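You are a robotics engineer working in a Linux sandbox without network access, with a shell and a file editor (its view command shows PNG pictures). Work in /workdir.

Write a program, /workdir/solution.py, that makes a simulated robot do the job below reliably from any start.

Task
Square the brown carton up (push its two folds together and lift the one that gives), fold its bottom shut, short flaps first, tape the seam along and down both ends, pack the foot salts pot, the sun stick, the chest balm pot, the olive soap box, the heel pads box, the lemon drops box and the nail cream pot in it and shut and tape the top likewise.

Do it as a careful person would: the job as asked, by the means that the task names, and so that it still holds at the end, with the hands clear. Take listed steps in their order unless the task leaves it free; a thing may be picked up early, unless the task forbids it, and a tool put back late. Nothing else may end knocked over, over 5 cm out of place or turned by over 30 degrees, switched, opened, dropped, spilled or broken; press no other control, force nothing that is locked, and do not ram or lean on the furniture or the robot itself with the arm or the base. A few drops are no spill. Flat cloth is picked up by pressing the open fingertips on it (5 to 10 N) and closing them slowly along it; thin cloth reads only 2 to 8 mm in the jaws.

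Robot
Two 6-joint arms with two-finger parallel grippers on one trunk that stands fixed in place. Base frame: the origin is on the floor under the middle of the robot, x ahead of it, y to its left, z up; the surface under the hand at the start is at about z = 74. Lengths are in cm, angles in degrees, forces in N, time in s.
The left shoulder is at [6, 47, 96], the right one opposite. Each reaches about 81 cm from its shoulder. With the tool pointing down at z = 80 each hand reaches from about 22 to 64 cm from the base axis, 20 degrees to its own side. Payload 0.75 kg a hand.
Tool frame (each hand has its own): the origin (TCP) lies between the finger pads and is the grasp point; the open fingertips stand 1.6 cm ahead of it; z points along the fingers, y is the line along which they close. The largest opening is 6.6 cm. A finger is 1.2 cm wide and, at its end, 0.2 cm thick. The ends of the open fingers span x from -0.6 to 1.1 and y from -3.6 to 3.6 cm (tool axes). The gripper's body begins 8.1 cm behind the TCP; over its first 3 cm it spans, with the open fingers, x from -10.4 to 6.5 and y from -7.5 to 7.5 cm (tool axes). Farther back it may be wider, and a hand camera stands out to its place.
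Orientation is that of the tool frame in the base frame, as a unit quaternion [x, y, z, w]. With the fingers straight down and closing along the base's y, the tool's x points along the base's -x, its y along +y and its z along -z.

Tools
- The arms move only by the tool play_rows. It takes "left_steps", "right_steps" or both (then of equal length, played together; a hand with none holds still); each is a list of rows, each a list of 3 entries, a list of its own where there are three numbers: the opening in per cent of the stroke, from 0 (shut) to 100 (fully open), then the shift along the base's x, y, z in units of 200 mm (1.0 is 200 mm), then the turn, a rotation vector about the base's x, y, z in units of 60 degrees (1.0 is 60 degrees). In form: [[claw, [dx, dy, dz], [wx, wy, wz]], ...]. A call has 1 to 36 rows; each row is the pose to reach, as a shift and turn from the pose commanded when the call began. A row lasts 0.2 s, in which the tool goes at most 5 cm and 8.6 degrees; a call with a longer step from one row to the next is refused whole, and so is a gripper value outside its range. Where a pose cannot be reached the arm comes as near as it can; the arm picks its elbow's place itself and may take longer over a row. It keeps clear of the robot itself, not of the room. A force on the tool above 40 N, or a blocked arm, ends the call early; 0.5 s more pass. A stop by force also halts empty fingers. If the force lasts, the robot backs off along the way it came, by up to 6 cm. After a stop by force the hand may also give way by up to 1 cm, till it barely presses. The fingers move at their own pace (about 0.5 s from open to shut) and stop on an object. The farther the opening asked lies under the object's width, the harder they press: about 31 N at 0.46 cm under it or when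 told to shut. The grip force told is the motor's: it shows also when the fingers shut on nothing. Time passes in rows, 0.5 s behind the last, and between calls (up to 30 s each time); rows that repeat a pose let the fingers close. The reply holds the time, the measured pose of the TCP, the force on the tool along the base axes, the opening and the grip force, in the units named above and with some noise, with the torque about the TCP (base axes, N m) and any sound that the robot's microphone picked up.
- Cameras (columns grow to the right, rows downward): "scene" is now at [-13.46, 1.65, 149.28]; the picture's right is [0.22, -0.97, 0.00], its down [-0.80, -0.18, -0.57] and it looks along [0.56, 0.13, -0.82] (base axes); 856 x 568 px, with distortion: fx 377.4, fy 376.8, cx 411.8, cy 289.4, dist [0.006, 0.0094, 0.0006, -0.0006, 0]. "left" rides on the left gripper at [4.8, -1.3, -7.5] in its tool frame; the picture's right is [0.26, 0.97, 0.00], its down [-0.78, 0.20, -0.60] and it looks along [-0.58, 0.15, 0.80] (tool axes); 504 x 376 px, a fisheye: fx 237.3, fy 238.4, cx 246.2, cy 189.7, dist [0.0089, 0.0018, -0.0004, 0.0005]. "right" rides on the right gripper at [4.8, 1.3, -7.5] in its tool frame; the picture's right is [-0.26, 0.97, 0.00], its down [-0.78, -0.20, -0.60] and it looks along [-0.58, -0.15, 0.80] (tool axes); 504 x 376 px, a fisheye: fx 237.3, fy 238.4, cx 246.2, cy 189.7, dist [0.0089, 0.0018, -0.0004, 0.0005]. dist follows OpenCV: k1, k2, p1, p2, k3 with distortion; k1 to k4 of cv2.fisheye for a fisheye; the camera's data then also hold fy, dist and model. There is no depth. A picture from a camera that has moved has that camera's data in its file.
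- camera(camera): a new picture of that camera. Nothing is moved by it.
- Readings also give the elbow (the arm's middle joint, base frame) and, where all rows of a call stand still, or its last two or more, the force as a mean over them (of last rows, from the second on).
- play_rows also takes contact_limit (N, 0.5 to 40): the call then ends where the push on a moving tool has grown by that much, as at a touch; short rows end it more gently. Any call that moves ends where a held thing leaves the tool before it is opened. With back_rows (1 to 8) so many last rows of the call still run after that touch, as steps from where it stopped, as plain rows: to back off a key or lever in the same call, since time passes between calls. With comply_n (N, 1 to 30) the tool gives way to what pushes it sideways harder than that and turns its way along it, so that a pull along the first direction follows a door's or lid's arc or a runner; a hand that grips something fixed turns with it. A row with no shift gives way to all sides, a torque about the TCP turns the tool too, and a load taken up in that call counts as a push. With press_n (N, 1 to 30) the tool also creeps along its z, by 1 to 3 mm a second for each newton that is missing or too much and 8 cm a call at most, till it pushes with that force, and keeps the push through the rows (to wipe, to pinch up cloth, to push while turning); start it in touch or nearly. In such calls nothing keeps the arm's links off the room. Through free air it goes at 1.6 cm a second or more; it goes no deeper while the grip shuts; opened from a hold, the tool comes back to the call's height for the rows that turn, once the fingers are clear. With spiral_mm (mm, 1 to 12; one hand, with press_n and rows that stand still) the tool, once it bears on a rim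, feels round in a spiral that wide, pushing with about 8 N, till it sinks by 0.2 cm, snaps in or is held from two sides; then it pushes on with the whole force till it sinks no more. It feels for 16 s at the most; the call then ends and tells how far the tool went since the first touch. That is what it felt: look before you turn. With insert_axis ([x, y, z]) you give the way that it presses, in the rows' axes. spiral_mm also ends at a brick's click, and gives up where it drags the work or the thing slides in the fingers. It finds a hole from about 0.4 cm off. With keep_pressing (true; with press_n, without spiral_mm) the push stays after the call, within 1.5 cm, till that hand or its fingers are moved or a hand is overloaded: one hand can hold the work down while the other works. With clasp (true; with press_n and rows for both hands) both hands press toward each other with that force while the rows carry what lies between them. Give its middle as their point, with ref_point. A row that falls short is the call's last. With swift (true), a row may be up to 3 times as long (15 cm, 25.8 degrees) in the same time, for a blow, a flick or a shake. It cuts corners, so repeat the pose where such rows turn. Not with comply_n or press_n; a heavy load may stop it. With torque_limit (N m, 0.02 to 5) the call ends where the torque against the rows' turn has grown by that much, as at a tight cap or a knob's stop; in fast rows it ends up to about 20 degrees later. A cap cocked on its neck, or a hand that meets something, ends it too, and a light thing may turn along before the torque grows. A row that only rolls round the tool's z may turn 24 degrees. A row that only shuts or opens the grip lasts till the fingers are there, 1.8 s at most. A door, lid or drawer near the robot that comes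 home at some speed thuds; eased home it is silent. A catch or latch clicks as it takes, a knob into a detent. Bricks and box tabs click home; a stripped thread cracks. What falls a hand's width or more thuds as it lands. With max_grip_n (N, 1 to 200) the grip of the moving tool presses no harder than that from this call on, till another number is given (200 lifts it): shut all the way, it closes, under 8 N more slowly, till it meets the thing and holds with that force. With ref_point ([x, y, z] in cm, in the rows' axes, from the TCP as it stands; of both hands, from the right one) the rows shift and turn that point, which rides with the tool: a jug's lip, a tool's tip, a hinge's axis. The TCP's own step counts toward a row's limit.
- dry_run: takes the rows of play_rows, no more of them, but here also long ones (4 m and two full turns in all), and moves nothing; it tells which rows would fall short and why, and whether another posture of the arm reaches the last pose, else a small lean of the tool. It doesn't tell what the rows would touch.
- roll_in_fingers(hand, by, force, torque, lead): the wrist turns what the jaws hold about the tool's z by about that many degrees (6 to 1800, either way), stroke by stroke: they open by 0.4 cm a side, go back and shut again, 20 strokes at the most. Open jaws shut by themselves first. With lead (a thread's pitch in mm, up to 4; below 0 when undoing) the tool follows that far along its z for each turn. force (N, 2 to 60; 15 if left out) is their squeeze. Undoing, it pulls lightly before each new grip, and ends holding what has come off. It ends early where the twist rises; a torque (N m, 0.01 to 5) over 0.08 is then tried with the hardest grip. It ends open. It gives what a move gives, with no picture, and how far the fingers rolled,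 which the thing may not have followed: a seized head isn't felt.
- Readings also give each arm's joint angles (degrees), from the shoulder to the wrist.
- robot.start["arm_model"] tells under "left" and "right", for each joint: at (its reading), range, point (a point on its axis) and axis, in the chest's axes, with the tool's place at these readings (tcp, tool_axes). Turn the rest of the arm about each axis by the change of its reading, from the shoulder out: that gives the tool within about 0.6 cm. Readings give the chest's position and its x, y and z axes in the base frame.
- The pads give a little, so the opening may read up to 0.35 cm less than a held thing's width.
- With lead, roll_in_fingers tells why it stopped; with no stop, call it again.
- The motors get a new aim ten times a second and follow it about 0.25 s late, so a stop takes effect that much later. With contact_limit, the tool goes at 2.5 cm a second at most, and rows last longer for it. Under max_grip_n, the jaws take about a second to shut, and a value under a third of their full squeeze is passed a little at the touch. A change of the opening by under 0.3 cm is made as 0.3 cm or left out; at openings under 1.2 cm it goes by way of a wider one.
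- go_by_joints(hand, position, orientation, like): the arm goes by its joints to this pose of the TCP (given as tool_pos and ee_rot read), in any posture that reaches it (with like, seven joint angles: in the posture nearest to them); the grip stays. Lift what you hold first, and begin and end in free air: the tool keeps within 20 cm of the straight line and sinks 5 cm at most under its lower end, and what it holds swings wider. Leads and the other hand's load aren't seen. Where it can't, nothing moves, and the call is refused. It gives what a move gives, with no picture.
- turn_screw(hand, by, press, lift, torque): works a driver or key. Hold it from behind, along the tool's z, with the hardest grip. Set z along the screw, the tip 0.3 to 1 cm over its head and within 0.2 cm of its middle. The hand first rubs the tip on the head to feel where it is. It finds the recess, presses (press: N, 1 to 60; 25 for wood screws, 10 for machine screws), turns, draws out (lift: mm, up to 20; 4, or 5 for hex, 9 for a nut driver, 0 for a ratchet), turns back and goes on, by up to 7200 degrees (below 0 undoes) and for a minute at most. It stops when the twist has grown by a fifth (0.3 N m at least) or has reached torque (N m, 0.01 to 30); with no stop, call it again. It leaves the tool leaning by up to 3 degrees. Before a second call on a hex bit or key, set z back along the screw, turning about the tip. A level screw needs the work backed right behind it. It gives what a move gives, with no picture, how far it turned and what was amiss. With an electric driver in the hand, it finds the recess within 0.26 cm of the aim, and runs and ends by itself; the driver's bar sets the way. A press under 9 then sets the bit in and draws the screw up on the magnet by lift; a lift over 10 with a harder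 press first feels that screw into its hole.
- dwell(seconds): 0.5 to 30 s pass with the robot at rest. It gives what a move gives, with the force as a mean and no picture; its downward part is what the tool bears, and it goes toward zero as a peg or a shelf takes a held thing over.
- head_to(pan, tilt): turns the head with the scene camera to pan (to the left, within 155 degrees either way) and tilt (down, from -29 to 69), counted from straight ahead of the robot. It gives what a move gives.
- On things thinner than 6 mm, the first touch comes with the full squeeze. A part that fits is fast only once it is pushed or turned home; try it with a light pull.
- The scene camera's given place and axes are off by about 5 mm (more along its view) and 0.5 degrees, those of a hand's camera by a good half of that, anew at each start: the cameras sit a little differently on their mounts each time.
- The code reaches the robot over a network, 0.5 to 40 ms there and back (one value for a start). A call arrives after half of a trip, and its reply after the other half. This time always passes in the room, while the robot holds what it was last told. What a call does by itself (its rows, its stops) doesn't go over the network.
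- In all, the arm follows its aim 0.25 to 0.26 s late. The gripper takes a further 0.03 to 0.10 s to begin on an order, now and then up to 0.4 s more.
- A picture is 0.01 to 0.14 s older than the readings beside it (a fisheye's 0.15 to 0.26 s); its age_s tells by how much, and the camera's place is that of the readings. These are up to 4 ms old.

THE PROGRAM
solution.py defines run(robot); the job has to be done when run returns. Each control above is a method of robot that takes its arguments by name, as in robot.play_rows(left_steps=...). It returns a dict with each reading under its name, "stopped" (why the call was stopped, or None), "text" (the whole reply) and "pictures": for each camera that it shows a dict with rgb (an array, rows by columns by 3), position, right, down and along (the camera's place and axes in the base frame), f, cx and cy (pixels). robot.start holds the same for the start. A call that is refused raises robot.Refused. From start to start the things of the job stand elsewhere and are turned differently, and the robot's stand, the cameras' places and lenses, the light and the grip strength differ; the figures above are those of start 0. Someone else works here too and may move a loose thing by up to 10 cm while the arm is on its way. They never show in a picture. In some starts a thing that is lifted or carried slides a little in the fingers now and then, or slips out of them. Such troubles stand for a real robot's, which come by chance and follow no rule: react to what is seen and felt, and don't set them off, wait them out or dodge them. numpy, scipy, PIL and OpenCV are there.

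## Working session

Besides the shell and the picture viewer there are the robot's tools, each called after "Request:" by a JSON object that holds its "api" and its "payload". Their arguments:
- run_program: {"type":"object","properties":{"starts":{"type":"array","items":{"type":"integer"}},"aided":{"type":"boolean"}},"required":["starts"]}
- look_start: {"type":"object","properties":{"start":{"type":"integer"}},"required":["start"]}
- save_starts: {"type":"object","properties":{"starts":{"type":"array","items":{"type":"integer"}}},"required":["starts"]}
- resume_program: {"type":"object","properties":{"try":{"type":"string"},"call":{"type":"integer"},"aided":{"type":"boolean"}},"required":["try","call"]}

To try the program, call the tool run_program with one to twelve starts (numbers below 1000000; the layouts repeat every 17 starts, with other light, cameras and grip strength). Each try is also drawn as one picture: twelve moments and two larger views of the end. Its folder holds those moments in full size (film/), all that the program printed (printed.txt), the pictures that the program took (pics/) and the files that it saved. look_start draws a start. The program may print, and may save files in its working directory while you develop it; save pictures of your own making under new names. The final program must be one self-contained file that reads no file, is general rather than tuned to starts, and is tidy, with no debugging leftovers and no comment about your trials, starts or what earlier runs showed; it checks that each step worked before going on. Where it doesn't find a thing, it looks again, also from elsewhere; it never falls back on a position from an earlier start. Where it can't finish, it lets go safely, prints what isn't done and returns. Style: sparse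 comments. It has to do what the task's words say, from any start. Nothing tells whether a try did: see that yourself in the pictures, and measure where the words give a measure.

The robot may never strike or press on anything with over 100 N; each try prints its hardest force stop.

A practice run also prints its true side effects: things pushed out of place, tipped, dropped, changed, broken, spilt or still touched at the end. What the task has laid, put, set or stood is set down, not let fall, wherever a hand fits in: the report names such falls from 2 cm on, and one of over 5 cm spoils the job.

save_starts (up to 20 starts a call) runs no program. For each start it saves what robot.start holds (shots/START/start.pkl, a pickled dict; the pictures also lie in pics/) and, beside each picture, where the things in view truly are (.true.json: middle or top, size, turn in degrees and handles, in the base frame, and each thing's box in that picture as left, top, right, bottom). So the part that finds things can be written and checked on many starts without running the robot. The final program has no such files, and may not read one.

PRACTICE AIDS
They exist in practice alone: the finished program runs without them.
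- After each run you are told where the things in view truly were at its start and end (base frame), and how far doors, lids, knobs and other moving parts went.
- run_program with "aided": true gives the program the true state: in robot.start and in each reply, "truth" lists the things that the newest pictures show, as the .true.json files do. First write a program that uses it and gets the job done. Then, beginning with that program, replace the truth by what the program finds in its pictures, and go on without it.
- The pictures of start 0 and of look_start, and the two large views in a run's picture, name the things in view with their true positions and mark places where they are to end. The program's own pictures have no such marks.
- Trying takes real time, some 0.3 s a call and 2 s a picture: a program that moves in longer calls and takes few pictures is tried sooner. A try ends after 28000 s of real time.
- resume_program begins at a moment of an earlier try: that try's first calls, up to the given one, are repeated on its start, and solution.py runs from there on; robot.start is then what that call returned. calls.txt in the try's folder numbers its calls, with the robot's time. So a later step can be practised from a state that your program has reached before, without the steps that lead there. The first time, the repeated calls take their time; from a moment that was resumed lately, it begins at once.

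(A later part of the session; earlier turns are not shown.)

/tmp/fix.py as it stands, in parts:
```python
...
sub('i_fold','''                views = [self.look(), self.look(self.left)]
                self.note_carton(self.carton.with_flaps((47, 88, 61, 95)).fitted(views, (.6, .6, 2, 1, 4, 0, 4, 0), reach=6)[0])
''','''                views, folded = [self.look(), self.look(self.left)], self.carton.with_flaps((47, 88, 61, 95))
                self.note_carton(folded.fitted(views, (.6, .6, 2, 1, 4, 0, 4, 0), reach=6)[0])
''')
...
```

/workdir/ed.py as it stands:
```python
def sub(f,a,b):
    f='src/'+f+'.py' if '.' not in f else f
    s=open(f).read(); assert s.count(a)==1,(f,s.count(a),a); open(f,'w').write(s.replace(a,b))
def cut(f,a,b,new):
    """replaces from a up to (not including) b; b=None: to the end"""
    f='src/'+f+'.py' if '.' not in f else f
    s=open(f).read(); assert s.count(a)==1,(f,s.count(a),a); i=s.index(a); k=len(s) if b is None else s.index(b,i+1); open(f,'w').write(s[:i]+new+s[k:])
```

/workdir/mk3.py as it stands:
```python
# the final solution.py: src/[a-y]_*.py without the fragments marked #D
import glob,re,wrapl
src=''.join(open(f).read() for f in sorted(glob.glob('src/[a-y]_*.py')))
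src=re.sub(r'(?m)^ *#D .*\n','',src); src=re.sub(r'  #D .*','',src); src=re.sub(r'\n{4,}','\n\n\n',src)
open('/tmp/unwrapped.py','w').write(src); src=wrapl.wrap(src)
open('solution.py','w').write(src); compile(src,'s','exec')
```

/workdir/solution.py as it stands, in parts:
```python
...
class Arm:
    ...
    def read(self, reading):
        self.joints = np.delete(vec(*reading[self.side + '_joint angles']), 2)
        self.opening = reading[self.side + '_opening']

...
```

```bash
cd /workdir && rm -r src && cp -r old/src_117 src && python - <<'EOF'
s=open('/tmp/fix.py').read()
s=s.replace("""reach=6)[0])
''','''                views, folded""","""reach=6)[0])''','''                views, folded""").replace("""reach=6)[0])
''')
sub('i_fold','''        held""","""reach=6)[0])''')
sub('i_fold','''        held""")
open('/tmp/fix.py','w').write(s)
EOF
PYTHONPATH=. python /tmp/fix.py && python mk3.py && awk 'length>120 {print FILENAME": "FNR": "$0}' solution.py; python unused.py; diff old/solution_117.py solution.py | head -250
```

```text
unused def run 2444
[(100, 230), (110, 101), (120, 0), (130, 0), (140, 0), (150, 0)]
222,223c222,223
<             share = sum(self.shares[name] for name in names) + UNSEEN * sum(self.shares[name]
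<                                                                             for name in GAUDY - set(names))
---
>             others = sum(self.shares[name] for name in GAUDY - set(names))
>             share = sum(self.shares[name] for name in names) + UNSEEN * others
618c618,619
<     grid = (along[:, :, None] + normal[:, None, None] * offsets[:, None]).astype(np.float32).reshape(-1, len(offsets), 2)
---
>     grid = along[:, :, None] + normal[:, None, None] * offsets[:, None]
>     grid = grid.astype(np.float32).reshape(-1, len(offsets), 2)
699,703c700,704
<     ((4.68 * s, 4, 76.25), (4.68 * s, 18, 75.6), LINE, 4), ((5.09 * s, 3, 76.25), (5.09 * s, -18, 76.07), LINE, 6),
<     ((12.4 * s, 4, 76.25), (12.4 * s, 18, 75.6), EITHER, 4), ((12.75 * s, 3, 76.25), (12.75 * s, -18, 76.07),
<                                                               EITHER, 6))]
<     + [((-12.4, 18.52, 75.6), (12.4, 18.52, 75.6), EITHER, 8),
<        ((-12.7, -18.4, 76.07), (12.7, -18.4, 76.07), EITHER, 8)])
---
>     ((4.68 * s, 4, 76.25), (4.68 * s, 18, 75.6), LINE, 4),
>     ((5.09 * s, 3, 76.25), (5.09 * s, -18, 76.07), LINE, 6),
>     ((12.4 * s, 4, 76.25), (12.4 * s, 18, 75.6), EITHER, 4),
>     ((12.75 * s, 3, 76.25), (12.75 * s, -18, 76.07), EITHER, 6))] + [
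>     ((-12.4, 18.52, 75.6), (12.4, 18.52, 75.6), EITHER, 8), ((-12.7, -18.4, 76.07), (12.7, -18.4, 76.07), EITHER, 8)])
834c835,836
<         x[6:12] = best_search(lambda head: by_head(np.r_[x[:6], head]), [np.zeros(6), x[6:12]], 1.3 * HEAD_ERRORS, 16)[0]
---
>         heads = [np.zeros(6), x[6:12]]
>         x[6:12] = best_search(lambda head: by_head(np.r_[x[:6], head]), heads, 1.3 * HEAD_ERRORS, 16)[0]
881a884,888
> def scattered(best, spread, rng):
>     """The best rows so far, and a new crowd round them that favours the first ones."""
>     return np.vstack([best, best[(len(best) * rng.random(150) ** 1.5).astype(int)] + rng.normal(0, spread, (150, 6))])
> 
> 
896,897c903,904
<         across, ups = ((.5,), (.08, .25, .42, .58, .75, .92)) if self.round else ((.12, .5, .88),
<                                                                                   (.08, .3, .5, .7, .92))
---
>         across = (.5,) if self.round else (.12, .5, .88)
>         ups = (.08, .25, .42, .58, .75, .92) if self.round else (.08, .3, .5, .7, .92)
905,907c912,914
<         rims = [(i, k, i, n) for i, k in enumerate(following)] + [(n + i, n + k, i, n + 1)
<                                                                   for i, k in enumerate(following)]
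<         self.rims = np.array(rims + [(k, n + k, i, k) for i, k in enumerate(following)])
---
>         self.rims = np.array([(i, k, i, n) for i, k in enumerate(following)]
>                              + [(n + i, n + k, i, n + 1) for i, k in enumerate(following)]
>                              + [(k, n + k, i, k) for i, k in enumerate(following)])
960c967,968
<         axes = (Rotation.from_rotvec(np.radians(x[:, 3:6] * (1, 1, 0))) * Rotation.from_euler('z', x[:, 2:3], True)).as_matrix()
---
>         tilts = Rotation.from_rotvec(np.radians(x[:, 3:6] * (1, 1, 0)))
>         axes = (tilts * Rotation.from_euler('z', x[:, 2:3], True)).as_matrix()
974,975c982
<             crowd = np.vstack([best, best[(16 * rng.random(150) ** 1.5).astype(int)]
<                                + rng.normal(0, spread * .75 ** i, (150, 6))])
---
>             crowd = scattered(best, spread * .75 ** i, rng)
1003,1005c1010
<             best = crowd[order]
<             crowd = np.vstack([best, best[(16 * rng.random(150) ** 1.5).astype(int)]
<                                + rng.normal(0, spread * .6 * .7 ** i, (150, 6))])
---
>             crowd = scattered(crowd[order], spread * .6 * .7 ** i, rng)
1019c1024,1025
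<         scores = straight.adjust([view], vec(.6, .05, .5, 0, 0, 0), tool), swivelled.adjust([view], vec(.6, .05, .5, 0, 25, 0), tool)
---
>         scores = (straight.adjust([view], vec(.6, .05, .5, 0, 0, 0), tool),
>                   swivelled.adjust([view], vec(.6, .05, .5, 0, 25, 0), tool))
1032c1038,1039
<             scores = np.max([self.likeness(view, *pose[:2], outline=False) for pose in poses], 0) + 6 * marked.clip(0, .08)
---
>             scores = np.max([self.likeness(view, *pose[:2], outline=False) for pose in poses], 0)
>             scores = scores + 6 * marked.clip(0, .08)
1051a1059
>                 tip = end * (reach - depth) * Z
1053c1061
<                     tip_at(end * (reach - depth) * Z + past * R[:, 2], R, min(STROKE, self.width(R) + 3)) for R in turns]
---
>                     tip_at(tip + past * R[:, 2], R, min(STROKE, self.width(R) + 3)) for R in turns]
1111,1112c1119,1120
<         start = vec((1, -1), (1, 1), (-1, 1), (-1, -1)) @ vec((WIDE * cos(self.skew), -WIDE * sin(self.skew), 0),
<                                                               (0, LONG, 0))
---
>         halves = vec((WIDE * cos(self.skew), -WIDE * sin(self.skew), 0), (0, LONG, 0))
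>         start = vec((1, -1), (1, 1), (-1, 1), (-1, -1)) @ halves
1124c1132,1133
<         return (np.abs((points[..., :2] - self.place) @ self.R[:2, :2]) < (WIDE, LONG)).all(-1) & (self.stance == 'upright')
---
>         within = np.abs((points[..., :2] - self.place) @ self.R[:2, :2]) < (WIDE, LONG)
>         return within.all(-1) & (self.stance == 'upright')
1139,1140c1148,1149
<         shown = ~hidden(points[:, 1], view.p, np.vstack([self.panels, [PLATFORM]])) & ((panel > 3) | np.isin(panel, flaps))
<         return sketch(view, Edges(points, kind), shown)
---
>         shown = ~hidden(points[:, 1], view.p, np.vstack([self.panels, [PLATFORM]]))
>         return sketch(view, Edges(points, kind), shown & ((panel > 3) | np.isin(panel, flaps)))
1159,1160c1168,1169
<         edge = (responses(drawn, 4)[1] * np.exp(-off ** 2 / .18)).max(1) - .4 * drawn.shown * sample(view.clear,
<                                                                                                      drawn.pixels[:, 1])
---
>         expected = drawn.shown * sample(view.clear, drawn.pixels[:, 1])
>         edge = (responses(drawn, 4)[1] * np.exp(-off ** 2 / .18)).max(1) - .4 * expected
1401,1403c1410,1411
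<           'lemon drops box': (-3.6, -6.4, 223, 90),
<           'heel pads box': (-3.9, 7.3, 131, 0), 'foot salts pot': (3.4, -7.2, -48, 0), 'olive soap box': (2.8, 5.7, 75, 0),
<           'sun stick': (.1, -3, -90, 0)}
---
>           'lemon drops box': (-3.6, -6.4, 223, 90), 'heel pads box': (-3.9, 7.3, 131, 0),
>           'foot salts pot': (3.4, -7.2, -48, 0), 'olive soap box': (2.8, 5.7, 75, 0), 'sun stick': (.1, -3, -90, 0)}
1538,1539c1546,1547
<         lowered = body.move(arm, shifted(put, 1.6 * Z)._replace(grip=0), speed=1) and math.dist(arm.pose.p, arm.aim.p) < 1.5
<         if not (lowered and self.carrying(arm)):
---
>         lowered = body.move(arm, shifted(put, 1.6 * Z)._replace(grip=0), speed=1)
>         if not (lowered and math.dist(arm.pose.p, arm.aim.p) < 1.5 and self.carrying(arm)):
1576c1584,1585
<             if self.leeway(move.arm, [move.arm.aim, self.put_at(item, hold, R, planned.centre[:2])], self.body.obstacles(), 0) <= 0:
---
>             way = [move.arm.aim, self.put_at(item, hold, R, planned.centre[:2])]
>             if self.leeway(move.arm, way, self.body.obstacles(), 0) <= 0:
1880,1881c1889,1890
<         held = self.carton.stance != 'lying' or self.carry(self.left, FAR, holds,
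<                                                            Carton('bottom up', *WORK['bottom up'], skew))
---
>         goal = Carton('bottom up', *WORK['bottom up'], skew)
>         held = self.carton.stance != 'lying' or self.carry(self.left, FAR, holds, goal)
1969,1970c1978,1979
<                 views = [self.look(), self.look(self.left)]
<                 self.note_carton(self.carton.with_flaps((47, 88, 61, 95)).fitted(views, (.6, .6, 2, 1, 4, 0, 4, 0), reach=6)[0])
---
>                 views, folded = [self.look(), self.look(self.left)], self.carton.with_flaps((47, 88, 61, 95))
>                 self.note_carton(folded.fitted(views, (.6, .6, 2, 1, 4, 0, 4, 0), reach=6)[0])
2023,2025c2032,2035
< HANGING_EDGES = joined(ring(3.75, .95, 80.2, 5.3, 14, STEP), ring(3.75, .95, 80.2, 3.6, 12, EITHER),
<                        ring(14, -5, 80.3, 1.4, 6, STEP), edges([
<     ((-15, -2.8, 76.4), (-3, -2.8, 76.4), STEP, 6), ((-15, -1, 79.1), (-9, -1, 79.1), STEP, 3), ((-15.4, -1, 76.6), (-15.4, -1, 79), STEP, 1)]))
---
> HANGING_EDGES = joined(
>     ring(3.75, .95, 80.2, 5.3, 14, STEP), ring(3.75, .95, 80.2, 3.6, 12, EITHER), ring(14, -5, 80.3, 1.4, 6, STEP),
>     edges([((-15, -2.8, 76.4), (-3, -2.8, 76.4), STEP, 6), ((-15, -1, 79.1), (-9, -1, 79.1), STEP, 3),
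>            ((-15.4, -1, 76.6), (-15.4, -1, 79), STEP, 1)]))
2108a2119
>         blocks = self.body.obstacles('carton', *GUN_PARTS)
2110c2121
<             if self.leeway(self.right, [self.rolling(*step) for step in steps], self.body.obstacles('carton', *GUN_PARTS), 0) > 1:
---
>             if self.leeway(self.right, [self.rolling(*step) for step in steps], blocks, 0) > 1:
2378c2389,2390
<         return self.carton.encloses(item.centre) and (item.centre + item.corners @ item.axes.T)[:, 2].max() < self.carton.top[2]
---
>         highest = (item.centre + item.corners @ item.axes.T)[:, 2].max()
>         return self.carton.encloses(item.centre) and highest < self.carton.top[2]
```

```bash
cd /workdir && python -m pyflakes solution.py 2>&1 | head; md5sum solution.py; cp solution.py old/solution_118.py; cp -r src old/src_118
```

```text
python3.13: No module named pyflakes
6445245ccd83d9730ddb7787850a3a4f  solution.py
```

Request:
{"api": "run_program", "payload": {"starts": [31,32,33,34,35,36]}}

```text
start 31: the program ran to its end; ended at 1234 s after 759 calls; force stops 0; side effects: none; picture: runs/118_start31/film.png
truly, at the start (base frame, cm): foot salts pot middle [66.0, 24.2, 76.3], turned -97.0 degrees; brown carton inside top [38.0, 1.0, 82.7], turned -90.0 degrees; sun stick middle [62.6, -26.8, 77.9], turned -169.0 degrees; chest balm pot middle [54.2, 29.3, 77.0], turned 79.0 degrees; olive soap box middle [43.5, 15.7, 78.6], turned 162.0 degrees; heel pads box middle [56.0, -32.5, 78.4], turned -180.0 degrees; lemon drops box middle [40.5, -30.8, 77.9], turned 2.0 degrees; nail cream pot middle [31.6, 23.2, 77.4], turned -135.0 degrees; brown carton back wall middle [42.5, -14.0, 76.0], turned to 178.0 degrees (shut 90.0, open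 0.0); brown carton back bottom flap middle [33.6, -14.0, 76.0], turned to 0.0 degrees (shut 90.0, open 0.0); brown carton back top flap middle [51.4, -14.0, 76.0], turned to 0.0 degrees (shut 90.0, open 0.0); packing board middle [42.5, -6.5, 74.4], turned -90.0 degrees; brown carton front bottom flap middle [33.6, 1.0, 75.1], turned to 0.0 degrees (shut 90.0, open 0.0); brown carton left bottom flap middle [34.0, 4.5, 75.7], turned to 0.0 degrees (shut 90.0, open 0.0); brown carton left wall middle [42.5, 4.5, 75.7], turned to 2.0 degrees (shut 90.0, open 0.0); brown carton front top flap middle [51.4, 1.0, 75.1], turned to 0.0 degrees (shut 90.0, open 0.0)
truly, at the end (base frame, cm): brown carton middle [46.9, -5.9, 80.1], turned -45.0 degrees; red tape gun middle [43.0, -45.4, 77.8], turned -1.0 degrees; brown carton back top flap middle [38.8, -14.1, 85.2], turned to 90.2 degrees (shut 90.0, open 0.0); brown carton back wall middle [36.1, -16.8, 80.1], turned to 89.9 degrees (shut 90.0, open 0.0); brown carton front top flap middle [44.2, -8.6, 85.2], turned to 90.2 degrees (shut 90.0, open 0.0); brown carton left top flap middle [36.3, -6.2, 84.8], turned to 89.9 degrees (shut 90.0, open 0.0)
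truly, parts that move: brown carton back wall turns from 90 (shut) to 0 (open) degrees: 178 at the start, 45 to 178 on the way, 89.9 at the end; brown carton back bottom flap turns from 90 (shut) to 0 (open) degrees: 0 at the start, -7.3 to 90.3 on the way, 90.1 at the end; brown carton back top flap turns from 90 (shut) to 0 (open) degrees: 0 at the start, -99.4 to 90.3 on the way, 90.2 at the end; brown carton front bottom flap turns from 90 (shut) to 0 (open) degrees: 0 at the start, -3.7 to 90.3 on the way, 90 at the end; brown carton left bottom flap turns from 90 (shut) to 0 (open) degrees: 0 at the start, 0 to 112 on the way, 89.8 at the end; brown carton left wall turns from 90 (shut) to 0 (open) degrees: 2 at the start, 2 to 96.4 on the way, 90.1 at the end; brown carton front top flap turns from 90 (shut) to 0 (open) degrees: 0 at the start, -92.5 to 90.3 on the way, 90.2 at the end; brown carton left top flap turns from 90 (shut) to 0 (open) degrees: 0 at the start, 0 to 101.7 on the way, 89.9 at the end
The carton is packed, shut and taped.

start 32: the program ran to its end; ended at 1527 s after 1021 calls; force stops 0; side effects: none; picture: runs/118_start32/film.png
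truly, at the start (base frame, cm): foot salts pot middle [58.1, 13.4, 78.6], turned 45.0 degrees; brown carton inside top [37.1, 8.5, 82.7], turned -87.0 degrees; sun stick middle [54.0, -19.0, 78.8], turned -73.0 degrees; chest balm pot middle [56.1, 28.3, 77.0], turned 117.0 degrees; olive soap box middle [32.4, 35.1, 78.6], turned -33.0 degrees; heel pads box middle [50.7, -25.6, 78.4], turned -128.0 degrees; lemon drops box middle [30.8, -24.6, 77.9], turned 125.0 degrees; nail cream pot middle [37.9, 29.1, 77.4], turned -82.0 degrees; brown carton back bottom flap middle [33.4, -6.7, 76.0], turned to 0.0 degrees (shut 90.0, open 0.0); brown carton back wall middle [42.3, -6.2, 76.0], turned to 178.0 degrees (shut 90.0, open 0.0); packing board middle [41.9, 1.3, 74.4], turned -87.0 degrees; brown carton back top flap middle [51.2, -5.7, 76.0], turned to 0.0 degrees (shut 90.0, open 0.0); brown carton front bottom flap middle [32.7, 8.3, 75.1], turned to 0.0 degrees (shut 90.0, open 0.0); brown carton left bottom flap middle [32.9, 11.8, 75.7], turned to 0.0 degrees (shut 90.0, open 0.0); brown carton left wall middle [41.3, 12.3, 75.7], turned to 2.0 degrees (shut 90.0, open 0.0); brown carton front top flap middle [50.4, 9.2, 75.1], turned to 0.0 degrees (shut 90.0, open 0.0)
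truly, at the end (base frame, cm): brown carton middle [46.3, -7.0, 80.1], turned -44.0 degrees; foot salts pot middle [53.0, 43.8, 78.6], turned 122.0 degrees; brown carton inside top [41.0, -12.5, 75.7], turned -44.0 degrees; sun stick middle [53.8, -49.7, 77.9], turned -164.0 degrees; chest balm pot middle [38.2, -14.9, 77.4], turned 26.0 degrees; olive soap box middle [32.4, 35.1, 78.6], turned -33.0 degrees; heel pads box middle [45.7, -50.0, 77.5], turned -180.0 degrees; lemon drops box middle [43.2, -19.3, 78.6], turned -1.0 degrees; nail cream pot middle [44.4, -9.6, 77.8], turned -44.0 degrees; brown carton back top flap middle [33.5, -20.1, 87.6], turned to -50.6 degrees (shut 90.0, open 0.0); brown carton right top flap middle [49.0, -20.2, 88.6], turned to 0.0 degrees (shut 90.0, open 0.0); brown carton back wall middle [35.6, -18.0, 80.1], turned to 89.7 degrees (shut 90.0, open 0.0); brown carton right wall middle [49.0, -20.3, 80.1], turned to 90.3 degrees (shut 90.0, open 0.0); brown carton left top flap middle [32.9, -4.7, 88.6], turned to -0.0 degrees (shut 90.0, open 0.0); brown carton back bottom flap middle [38.2, -15.2, 75.1], turned to 90.1 degrees (shut 90.0, open 0.0); brown carton right bottom flap middle [46.2, -17.6, 75.5], turned to 89.8 degrees (shut 90.0, open 0.0)
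truly, parts that move: brown carton back bottom flap turns from 90 (shut) to 0 (open) degrees: 0 at the start, -8.7 to 90.3 on the way, 90.1 at the end; brown carton back wall turns from 90 (shut) to 0 (open) degrees: 178 at the start, 45 to 178 on the way, 89.7 at the end; brown carton back top flap turns from 90 (shut) to 0 (open) degrees: 0 at the start, -99.8 to 0.9 on the way, -50.6 at the end; brown carton front bottom flap turns from 90 (shut) to 0 (open) degrees: 0 at the start, -2.4 to 90.3 on the way, 90.1 at the end; brown carton left bottom flap turns from 90 (shut) to 0 (open) degrees: 0 at the start, 0 to 111.6 on the way, 89.8 at the end; brown carton left wall turns from 90 (shut) to 0 (open) degrees: 2 at the start, 2 to 135 on the way, 90.3 at the end; brown carton front top flap turns from 90 (shut) to 0 (open) degrees: 0 at the start, -85.7 to 1.9 on the way, -43 at the end; brown carton left top flap turns from 90 (shut) to 0 (open) degrees: 0 at the start, 0 to 0 on the way, -0 at the end
Once more: the tape gun slipped.
Once more: the right arm has no room at the gun handle.
Once more: the right arm has no room at the gun handle.
Once more: the right arm has no room at the gun handle.
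Once more: no hand can take the lemon drops box.
Once more: no hand can take the lemon drops box.
Once more: the heel pads box is not where it was.
Once more: no hand can take the heel pads box.
Once more: the hand missed the heel pads box.
Once more: no hand can take the heel pads box.
Once more: no hand can take the heel pads box.
Once more: no hand can take the heel pads box.
Once more: the heel pads box could not be packed.
Once more: the hand missed the heel pads box.
Once more: no hand can take the heel pads box.
Once more: the hand missed the heel pads box.
Once more: no hand can take the heel pads box.
Once more: the hand missed the heel pads box.
Once more: no hand can take the heel pads box.
Once more: the heel pads box could not be packed.
Once more: the hand missed the heel pads box.
Once more: no hand can take the heel pads box.
Once more: no hand can take the heel pads box.
Once more: the heel pads box is not where it was.
Once more: no hand can take the heel pads box.
Once more: no hand can take the heel pads box.
Once more: the heel pads box could not be packed.
Once more: no hand can take the heel pads box.
Once more: the heel pads box is not where it was.
Once more: no hand can take the heel pads box.
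Once more: the hand missed the heel pads box.
Once more: no hand can take the heel pads box.
Once more: no hand can take the heel pads box.
Stopped, because the heel pads box could not be packed. Not done: packing the goods; folding and taping its top; drawing the hands back.

start 33: the program ran to its end; ended at 1314 s after 796 calls; force stops 1, the hardest at 48 N; side effects: none; picture: runs/118_start33/film.png
truly, at the start (base frame, cm): foot salts pot middle [64.9, 20.9, 76.2], turned 83.0 degrees; brown carton inside top [38.0, 1.0, 82.7], turned -90.0 degrees; sun stick middle [65.3, -14.8, 75.7], turned -92.0 degrees; chest balm pot middle [59.3, -4.7, 77.0], turned -84.0 degrees; olive soap box middle [44.5, 25.8, 78.6], turned -173.0 degrees; heel pads box middle [53.6, -30.3, 78.4], turned 52.0 degrees; lemon drops box middle [30.8, -34.2, 77.9], turned 11.0 degrees; nail cream pot middle [35.2, 22.0, 77.4], turned 6.0 degrees; brown carton back bottom flap middle [33.6, -14.0, 76.0], turned to 0.0 degrees (shut 90.0, open 0.0); brown carton back wall middle [42.5, -14.0, 76.0], turned to 178.0 degrees (shut 90.0, open 0.0); packing board middle [42.5, -6.5, 74.4], turned -90.0 degrees; brown carton front bottom flap middle [33.6, 1.0, 75.1], turned to 0.0 degrees (shut 90.0, open 0.0); brown carton back top flap middle [51.4, -14.0, 76.0], turned to 0.0 degrees (shut 90.0, open 0.0); brown carton left bottom flap middle [34.0, 4.5, 75.7], turned to 0.0 degrees (shut 90.0, open 0.0); brown carton left wall middle [42.5, 4.5, 75.7], turned to 2.0 degrees (shut 90.0, open 0.0); brown carton front top flap middle [51.4, 1.0, 75.1], turned to 0.0 degrees (shut 90.0, open 0.0)
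truly, at the end (base frame, cm): brown carton middle [46.5, -6.3, 80.1], turned -46.0 degrees; red tape gun middle [43.6, -45.7, 77.8], turned -2.0 degrees; brown carton back top flap middle [38.3, -14.4, 85.2], turned to 90.2 degrees (shut 90.0, open 0.0); brown carton right top flap middle [46.2, -16.9, 84.8], turned to 89.9 degrees (shut 90.0, open 0.0); brown carton back wall middle [35.6, -17.1, 80.1], turned to 90.2 degrees (shut 90.0, open 0.0); brown carton front top flap middle [43.8, -9.0, 85.2], turned to 90.2 degrees (shut 90.0, open 0.0); brown carton left top flap middle [35.9, -6.4, 84.8], turned to 89.9 degrees (shut 90.0, open 0.0)
truly, parts that move: brown carton back bottom flap turns from 90 (shut) to 0 (open) degrees: 0 at the start, -14.9 to 90.3 on the way, 90.1 at the end; brown carton back wall turns from 90 (shut) to 0 (open) degrees: 178 at the start, 45 to 178 on the way, 90.2 at the end; brown carton front bottom flap turns from 90 (shut) to 0 (open) degrees: 0 at the start, -20.9 to 90.3 on the way, 90 at the end; brown carton back top flap turns from 90 (shut) to 0 (open) degrees: 0 at the start, -101.8 to 90.3 on the way, 90.2 at the end; brown carton left bottom flap turns from 90 (shut) to 0 (open) degrees: 0 at the start, 0 to 111.6 on the way, 89.8 at the end; brown carton left wall turns from 90 (shut) to 0 (open) degrees: 2 at the start, 2 to 96.3 on the way, 89.8 at the end; brown carton front top flap turns from 90 (shut) to 0 (open) degrees: 0 at the start, -88.6 to 90.3 on the way, 90.2 at the end; brown carton left top flap turns from 90 (shut) to 0 (open) degrees: 0 at the start, 0 to 101.7 on the way, 89.9 at the end
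Once more: the hand met something at the lemon drops box.
The carton is packed, shut and taped.

start 34: the program ran to its end; ended at 1381 s after 836 calls; force stops 0; side effects: none; picture: runs/118_start34/film.png
truly, at the start (base frame, cm): foot salts pot middle [58.0, 31.0, 78.6], turned 7.0 degrees; brown carton inside top [37.6, 3.8, 82.7], turned -90.0 degrees; sun stick middle [66.0, -32.1, 75.7], turned -95.0 degrees; chest balm pot middle [47.1, 28.7, 77.0], turned 162.0 degrees; olive soap box middle [39.6, 19.2, 78.6], turned -70.0 degrees; heel pads box middle [57.5, -9.6, 78.4], turned -106.0 degrees; lemon drops box middle [42.0, -31.5, 77.9], turned 17.0 degrees; nail cream pot middle [34.1, 29.8, 77.4], turned 127.0 degrees; brown carton back bottom flap middle [33.2, -11.2, 76.0], turned to 0.0 degrees (shut 90.0, open 0.0); brown carton back wall middle [42.1, -11.2, 76.0], turned to 178.0 degrees (shut 90.0, open 0.0); packing board middle [42.1, -3.7, 74.4], turned -90.0 degrees; brown carton front bottom flap middle [33.2, 3.8, 75.1], turned to 0.0 degrees (shut 90.0, open 0.0); brown carton left bottom flap middle [33.6, 7.3, 75.7], turned to 0.0 degrees (shut 90.0, open 0.0); brown carton back top flap middle [50.9, -11.2, 76.0], turned to 0.0 degrees (shut 90.0, open 0.0); brown carton left wall middle [42.1, 7.3, 75.7], turned to 2.0 degrees (shut 90.0, open 0.0); brown carton front top flap middle [51.0, 3.7, 75.1], turned to 0.0 degrees (shut 90.0, open 0.0)
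truly, at the end (base frame, cm): brown carton middle [46.7, -6.2, 80.1], turned -45.0 degrees; red tape gun middle [42.6, -42.9, 77.8], turned -2.0 degrees; brown carton back top flap middle [38.6, -14.4, 85.2], turned to 90.2 degrees (shut 90.0, open 0.0); brown carton back wall middle [35.9, -17.1, 80.1], turned to 90.3 degrees (shut 90.0, open 0.0); brown carton front top flap middle [44.0, -8.9, 85.2], turned to 90.2 degrees (shut 90.0, open 0.0); brown carton left top flap middle [36.1, -6.5, 84.8], turned to 89.9 degrees (shut 90.0, open 0.0)
truly, parts that move: brown carton back bottom flap turns from 90 (shut) to 0 (open) degrees: 0 at the start, -8.2 to 90.3 on the way, 90.1 at the end; brown carton back wall turns from 90 (shut) to 0 (open) degrees: 178 at the start, 45 to 178 on the way, 90.3 at the end; brown carton front bottom flap turns from 90 (shut) to 0 (open) degrees: 0 at the start, -2.4 to 90.3 on the way, 90 at the end; brown carton left bottom flap turns from 90 (shut) to 0 (open) degrees: 0 at the start, 0 to 111.5 on the way, 89.8 at the end; brown carton back top flap turns from 90 (shut) to 0 (open) degrees: 0 at the start, -101.9 to 90.3 on the way, 90.2 at the end; brown carton left wall turns from 90 (shut) to 0 (open) degrees: 2 at the start, 2 to 96.9 on the way, 89.7 at the end; brown carton front top flap turns from 90 (shut) to 0 (open) degrees: 0 at the start, -93.5 to 90.3 on the way, 90.2 at the end; brown carton left top flap turns from 90 (shut) to 0 (open) degrees: 0 at the start, 0 to 101.7 on the way, 89.9 at the end
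Once more: the lemon drops box slipped.
Once more: the nail cream pot is not where it was.
The carton is packed, shut and taped.

start 35: the program ran to its end; ended at 1318 s after 821 calls; force stops 1, the hardest at 74 N; side effects: none; picture: runs/118_start35/film.png
truly, at the start (base frame, cm): foot salts pot middle [54.0, 7.9, 78.6], turned 25.0 degrees; brown carton inside top [33.0, 6.0, 82.7], turned -90.0 degrees; sun stick middle [52.0, -22.6, 78.8], turned -163.0 degrees; chest balm pot middle [62.3, 28.5, 76.1], turned -100.0 degrees; olive soap box middle [37.2, 33.1, 78.6], turned 13.0 degrees; heel pads box middle [65.8, -28.4, 77.5], turned 111.0 degrees; lemon drops box middle [29.6, -23.6, 77.9], turned 28.0 degrees; nail cream pot middle [40.5, 25.3, 77.4], turned 8.0 degrees; brown carton back bottom flap middle [28.6, -9.0, 76.0], turned to 0.0 degrees (shut 90.0, open 0.0); brown carton left wall middle [37.5, 9.5, 75.7], turned to 2.0 degrees (shut 90.0, open 0.0); brown carton left bottom flap middle [29.0, 9.5, 75.7], turned to 0.0 degrees (shut 90.0, open 0.0); brown carton back wall middle [37.5, -9.0, 76.0], turned to 178.0 degrees (shut 90.0, open 0.0); brown carton left top flap middle [46.0, 9.5, 75.7], turned to 0.0 degrees (shut 90.0, open 0.0); brown carton front bottom flap middle [28.6, 6.0, 75.1], turned to 0.0 degrees (shut 90.0, open 0.0); packing board middle [37.5, -1.5, 74.4], turned -90.0 degrees; brown carton front top flap middle [46.4, 6.0, 75.1], turned to 0.0 degrees (shut 90.0, open 0.0)
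truly, at the end (base frame, cm): brown carton middle [46.8, -6.3, 80.1], turned -46.0 degrees; red tape gun middle [35.1, -42.4, 77.8], turned -5.0 degrees; brown carton back top flap middle [38.5, -14.3, 85.2], turned to 90.2 degrees (shut 90.0, open 0.0); brown carton back wall middle [35.8, -16.9, 80.1], turned to 89.8 degrees (shut 90.0, open 0.0); brown carton front top flap middle [44.1, -8.9, 85.2], turned to 90.3 degrees (shut 90.0, open 0.0); brown carton left top flap middle [36.1, -6.3, 84.8], turned to 90.0 degrees (shut 90.0, open 0.0)
truly, parts that move: brown carton back bottom flap turns from 90 (shut) to 0 (open) degrees: 0 at the start, -7.7 to 90.4 on the way, 90.1 at the end; brown carton left wall turns from 90 (shut) to 0 (open) degrees: 2 at the start, 2 to 96.3 on the way, 90.2 at the end; brown carton left bottom flap turns from 90 (shut) to 0 (open) degrees: 0 at the start, 0 to 111.3 on the way, 89.8 at the end; brown carton back wall turns from 90 (shut) to 0 (open) degrees: 178 at the start, 45 to 178 on the way, 89.8 at the end; brown carton left top flap turns from 90 (shut) to 0 (open) degrees: 0 at the start, 0 to 101.7 on the way, 90 at the end; brown carton front bottom flap turns from 90 (shut) to 0 (open) degrees: 0 at the start, -1.4 to 90.3 on the way, 90 at the end; brown carton front top flap turns from 90 (shut) to 0 (open) degrees: 0 at the start, -85.8 to 90.3 on the way, 90.3 at the end; brown carton back top flap turns from 90 (shut) to 0 (open) degrees: 0 at the start, -98.1 to 90.3 on the way, 90.2 at the end
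Once more: the hand missed the chest balm pot.
Once more: the sun stick met something on its way down.
The carton is packed, shut and taped.

start 36: the program ran to its end; ended at 1322 s after 819 calls; force stops 0; side effects: none; picture: runs/118_start36/film.png
truly, at the start (base frame, cm): foot salts pot middle [58.5, 2.2, 77.9], turned 83.0 degrees; brown carton inside top [33.0, 1.0, 82.7], turned -90.0 degrees; sun stick middle [53.9, -34.2, 78.8], turned -14.0 degrees; chest balm pot middle [51.5, 26.4, 77.0], turned 97.0 degrees; olive soap box middle [30.3, 26.1, 78.6], turned 143.0 degrees; heel pads box middle [57.8, -24.8, 77.2], turned -108.0 degrees; lemon drops box middle [27.2, -32.7, 77.9], turned -98.0 degrees; nail cream pot middle [37.4, 28.8, 77.4], turned -21.0 degrees; brown carton back wall middle [37.5, -14.0, 76.0], turned to 178.0 degrees (shut 90.0, open 0.0); brown carton back bottom flap middle [28.6, -14.0, 76.0], turned to 0.0 degrees (shut 90.0, open 0.0); packing board middle [37.5, -6.5, 74.4], turned -90.0 degrees; brown carton back top flap middle [46.4, -14.0, 76.0], turned to 0.0 degrees (shut 90.0, open 0.0); brown carton front bottom flap middle [28.6, 1.0, 75.1], turned to 0.0 degrees (shut 90.0, open 0.0); brown carton left wall middle [37.5, 4.5, 75.7], turned to 2.0 degrees (shut 90.0, open 0.0); brown carton left bottom flap middle [29.0, 4.5, 75.7], turned to 0.0 degrees (shut 90.0, open 0.0); brown carton front top flap middle [46.4, 1.0, 75.1], turned to 0.0 degrees (shut 90.0, open 0.0)
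truly, at the end (base frame, cm): brown carton middle [48.3, -5.8, 80.1], turned -45.0 degrees; red tape gun middle [38.3, -46.1, 77.8], turned -1.0 degrees; brown carton back top flap middle [40.2, -14.0, 85.2], turned to 90.2 degrees (shut 90.0, open 0.0); brown carton back wall middle [37.5, -16.7, 80.1], turned to 90.4 degrees (shut 90.0, open 0.0); brown carton right top flap middle [48.1, -16.5, 84.8], turned to 89.9 degrees (shut 90.0, open 0.0); brown carton front top flap middle [45.6, -8.5, 85.2], turned to 90.3 degrees (shut 90.0, open 0.0); brown carton left top flap middle [37.7, -6.0, 84.8], turned to 89.9 degrees (shut 90.0, open 0.0)
truly, parts that move: brown carton back wall turns from 90 (shut) to 0 (open) degrees: 178 at the start, 45 to 178 on the way, 90.4 at the end; brown carton back bottom flap turns from 90 (shut) to 0 (open) degrees: 0 at the start, -7.9 to 90.4 on the way, 90 at the end; brown carton back top flap turns from 90 (shut) to 0 (open) degrees: 0 at the start, -100.4 to 90.3 on the way, 90.2 at the end; brown carton front bottom flap turns from 90 (shut) to 0 (open) degrees: 0 at the start, -2.6 to 90.3 on the way, 90 at the end; brown carton left wall turns from 90 (shut) to 0 (open) degrees: 2 at the start, 2 to 97.2 on the way, 89.6 at the end; brown carton left bottom flap turns from 90 (shut) to 0 (open) degrees: 0 at the start, 0 to 111.5 on the way, 89.8 at the end; brown carton front top flap turns from 90 (shut) to 0 (open) degrees: 0 at the start, -87.4 to 90.3 on the way, 90.3 at the end; brown carton left top flap turns from 90 (shut) to 0 (open) degrees: 0 at the start, 0 to 101.7 on the way, 89.9 at the end
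Once more: the foot salts pot is not where it was.
The carton is packed, shut and taped.
```

```bash
cd /workdir && cat pm.py pm2.py fin.py && ls runs/118_start32 && ls runs/118_start32/pics | wc -l && head -5 runs/118_start32/calls.txt
```

```text
# pm.py run start n1 n2 ...: montage of a run's own pictures (pics/)
from PIL import Image, ImageDraw
import sys,glob
d=glob.glob(f'runs/{sys.argv[1]}_start{sys.argv[2]}')[0]; ims=[]
for n in sys.argv[3:]:
    f=glob.glob(f'{d}/pics/{n.zfill(3)}_*.png')[0]; im=Image.open(f).convert('RGB')
    if 'scene' in f: im=im.crop((280,120,700,433))
    im=im.resize((504,376)); ImageDraw.Draw(im).text((4,4),f.split('/')[-1],fill='yellow'); ims.append(im)
c=min(3,len(ims)); M=Image.new('RGB',(504*c,376*((len(ims)+c-1)//c)))
for i,im in enumerate(ims): M.paste(im,(504*(i%c),376*(i//c)))
M.save('v/a.png')
from PIL import Image, ImageDraw
import sys,glob
d=glob.glob(f'runs/{sys.argv[1]}_start{sys.argv[2]}')[0]; a,b=map(int,sys.argv[3:5]); ims=[]
for f in sorted(glob.glob(f'{d}/pics/*_scene.png'),key=lambda f:int(f.split('/')[-1].split('_')[0])):
    n=int(f.split('/')[-1].split('_')[0])
    if a<=n<=b:
        im=Image.open(f).convert('RGB').crop((350,190,590,370)).resize((320,240),Image.LANCZOS); ImageDraw.Draw(im).text((4,4),str(n),fill='yellow'); ims.append(im)
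c=min(5,len(ims)); M=Image.new('RGB',(320*c,240*((len(ims)+c-1)//c)))
for i,im in enumerate(ims): M.paste(im,(320*(i%c),240*(i//c)))
M.save('v/a.png')
# fin.py run: per start the packed carton (last hand view before closing) and the closing looks at the top strip
from PIL import Image, ImageDraw
import sys,glob,re
rows=[]
for d in sorted(glob.glob(f'runs/{sys.argv[1]}_start*'),key=lambda s:int(s.split('start')[1])):
    if len(sys.argv)>2 and d.split('start')[1] not in sys.argv[2:]: continue
    P=sorted(glob.glob(d+'/pics/*.png'),key=lambda f:int(re.search(r'/(\d+)_[a-z]*.png',f)[1])); cam=[re.search(r'_([a-z]*).png',f)[1] for f in P]; num=[int(re.search(r'/(\d+)_[a-z]*.png',f)[1]) for f in P]
    # the looks at the tape: scene right after a triple, then left, right
    T=[i for i in range(3,len(P)-2) if cam[i-3:i+3]==['scene','left','right','scene','left','right'] and num[i]==num[i-1]+1]
    # the last look into the carton: scene, left, right triple that follows the last lone right view
    K=[i for i in range(2,len(P)-1) if cam[i-2:i+1]==['right','scene','right'] and num[i-1]==num[i-2]+1]
    pick=[T[0]+1,T[0]+2,K[-1] if K else 0,T[-1]+1,T[-1]+2,T[-1]] if T else []
    ims=[]
    for i in pick:
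        im=Image.open(P[i]).convert('RGB')
        if cam[i]=='scene': im=im.crop((330,170,650,409))
        im=im.resize((300,224),Image.LANCZOS); ImageDraw.Draw(im).text((3,3),d[5:]+' '+P[i].split('/')[-1],fill='yellow'); ims.append(im)
    rows.append(ims)
M=Image.new('RGB',(1800,224*len(rows)))
for r,ims in enumerate(rows):
    for c,im in enumerate(ims): M.paste(im,(300*c,224*r))
M.save('v/a.png')
calls.txt
film
film.png
pics
printed.txt
solution.py
438
1 1.1 s head_to
2 2.7 s play_rows
3 3.4 s go_by_joints
4 4.2 s play_rows
5 6.5 s play_rows
```

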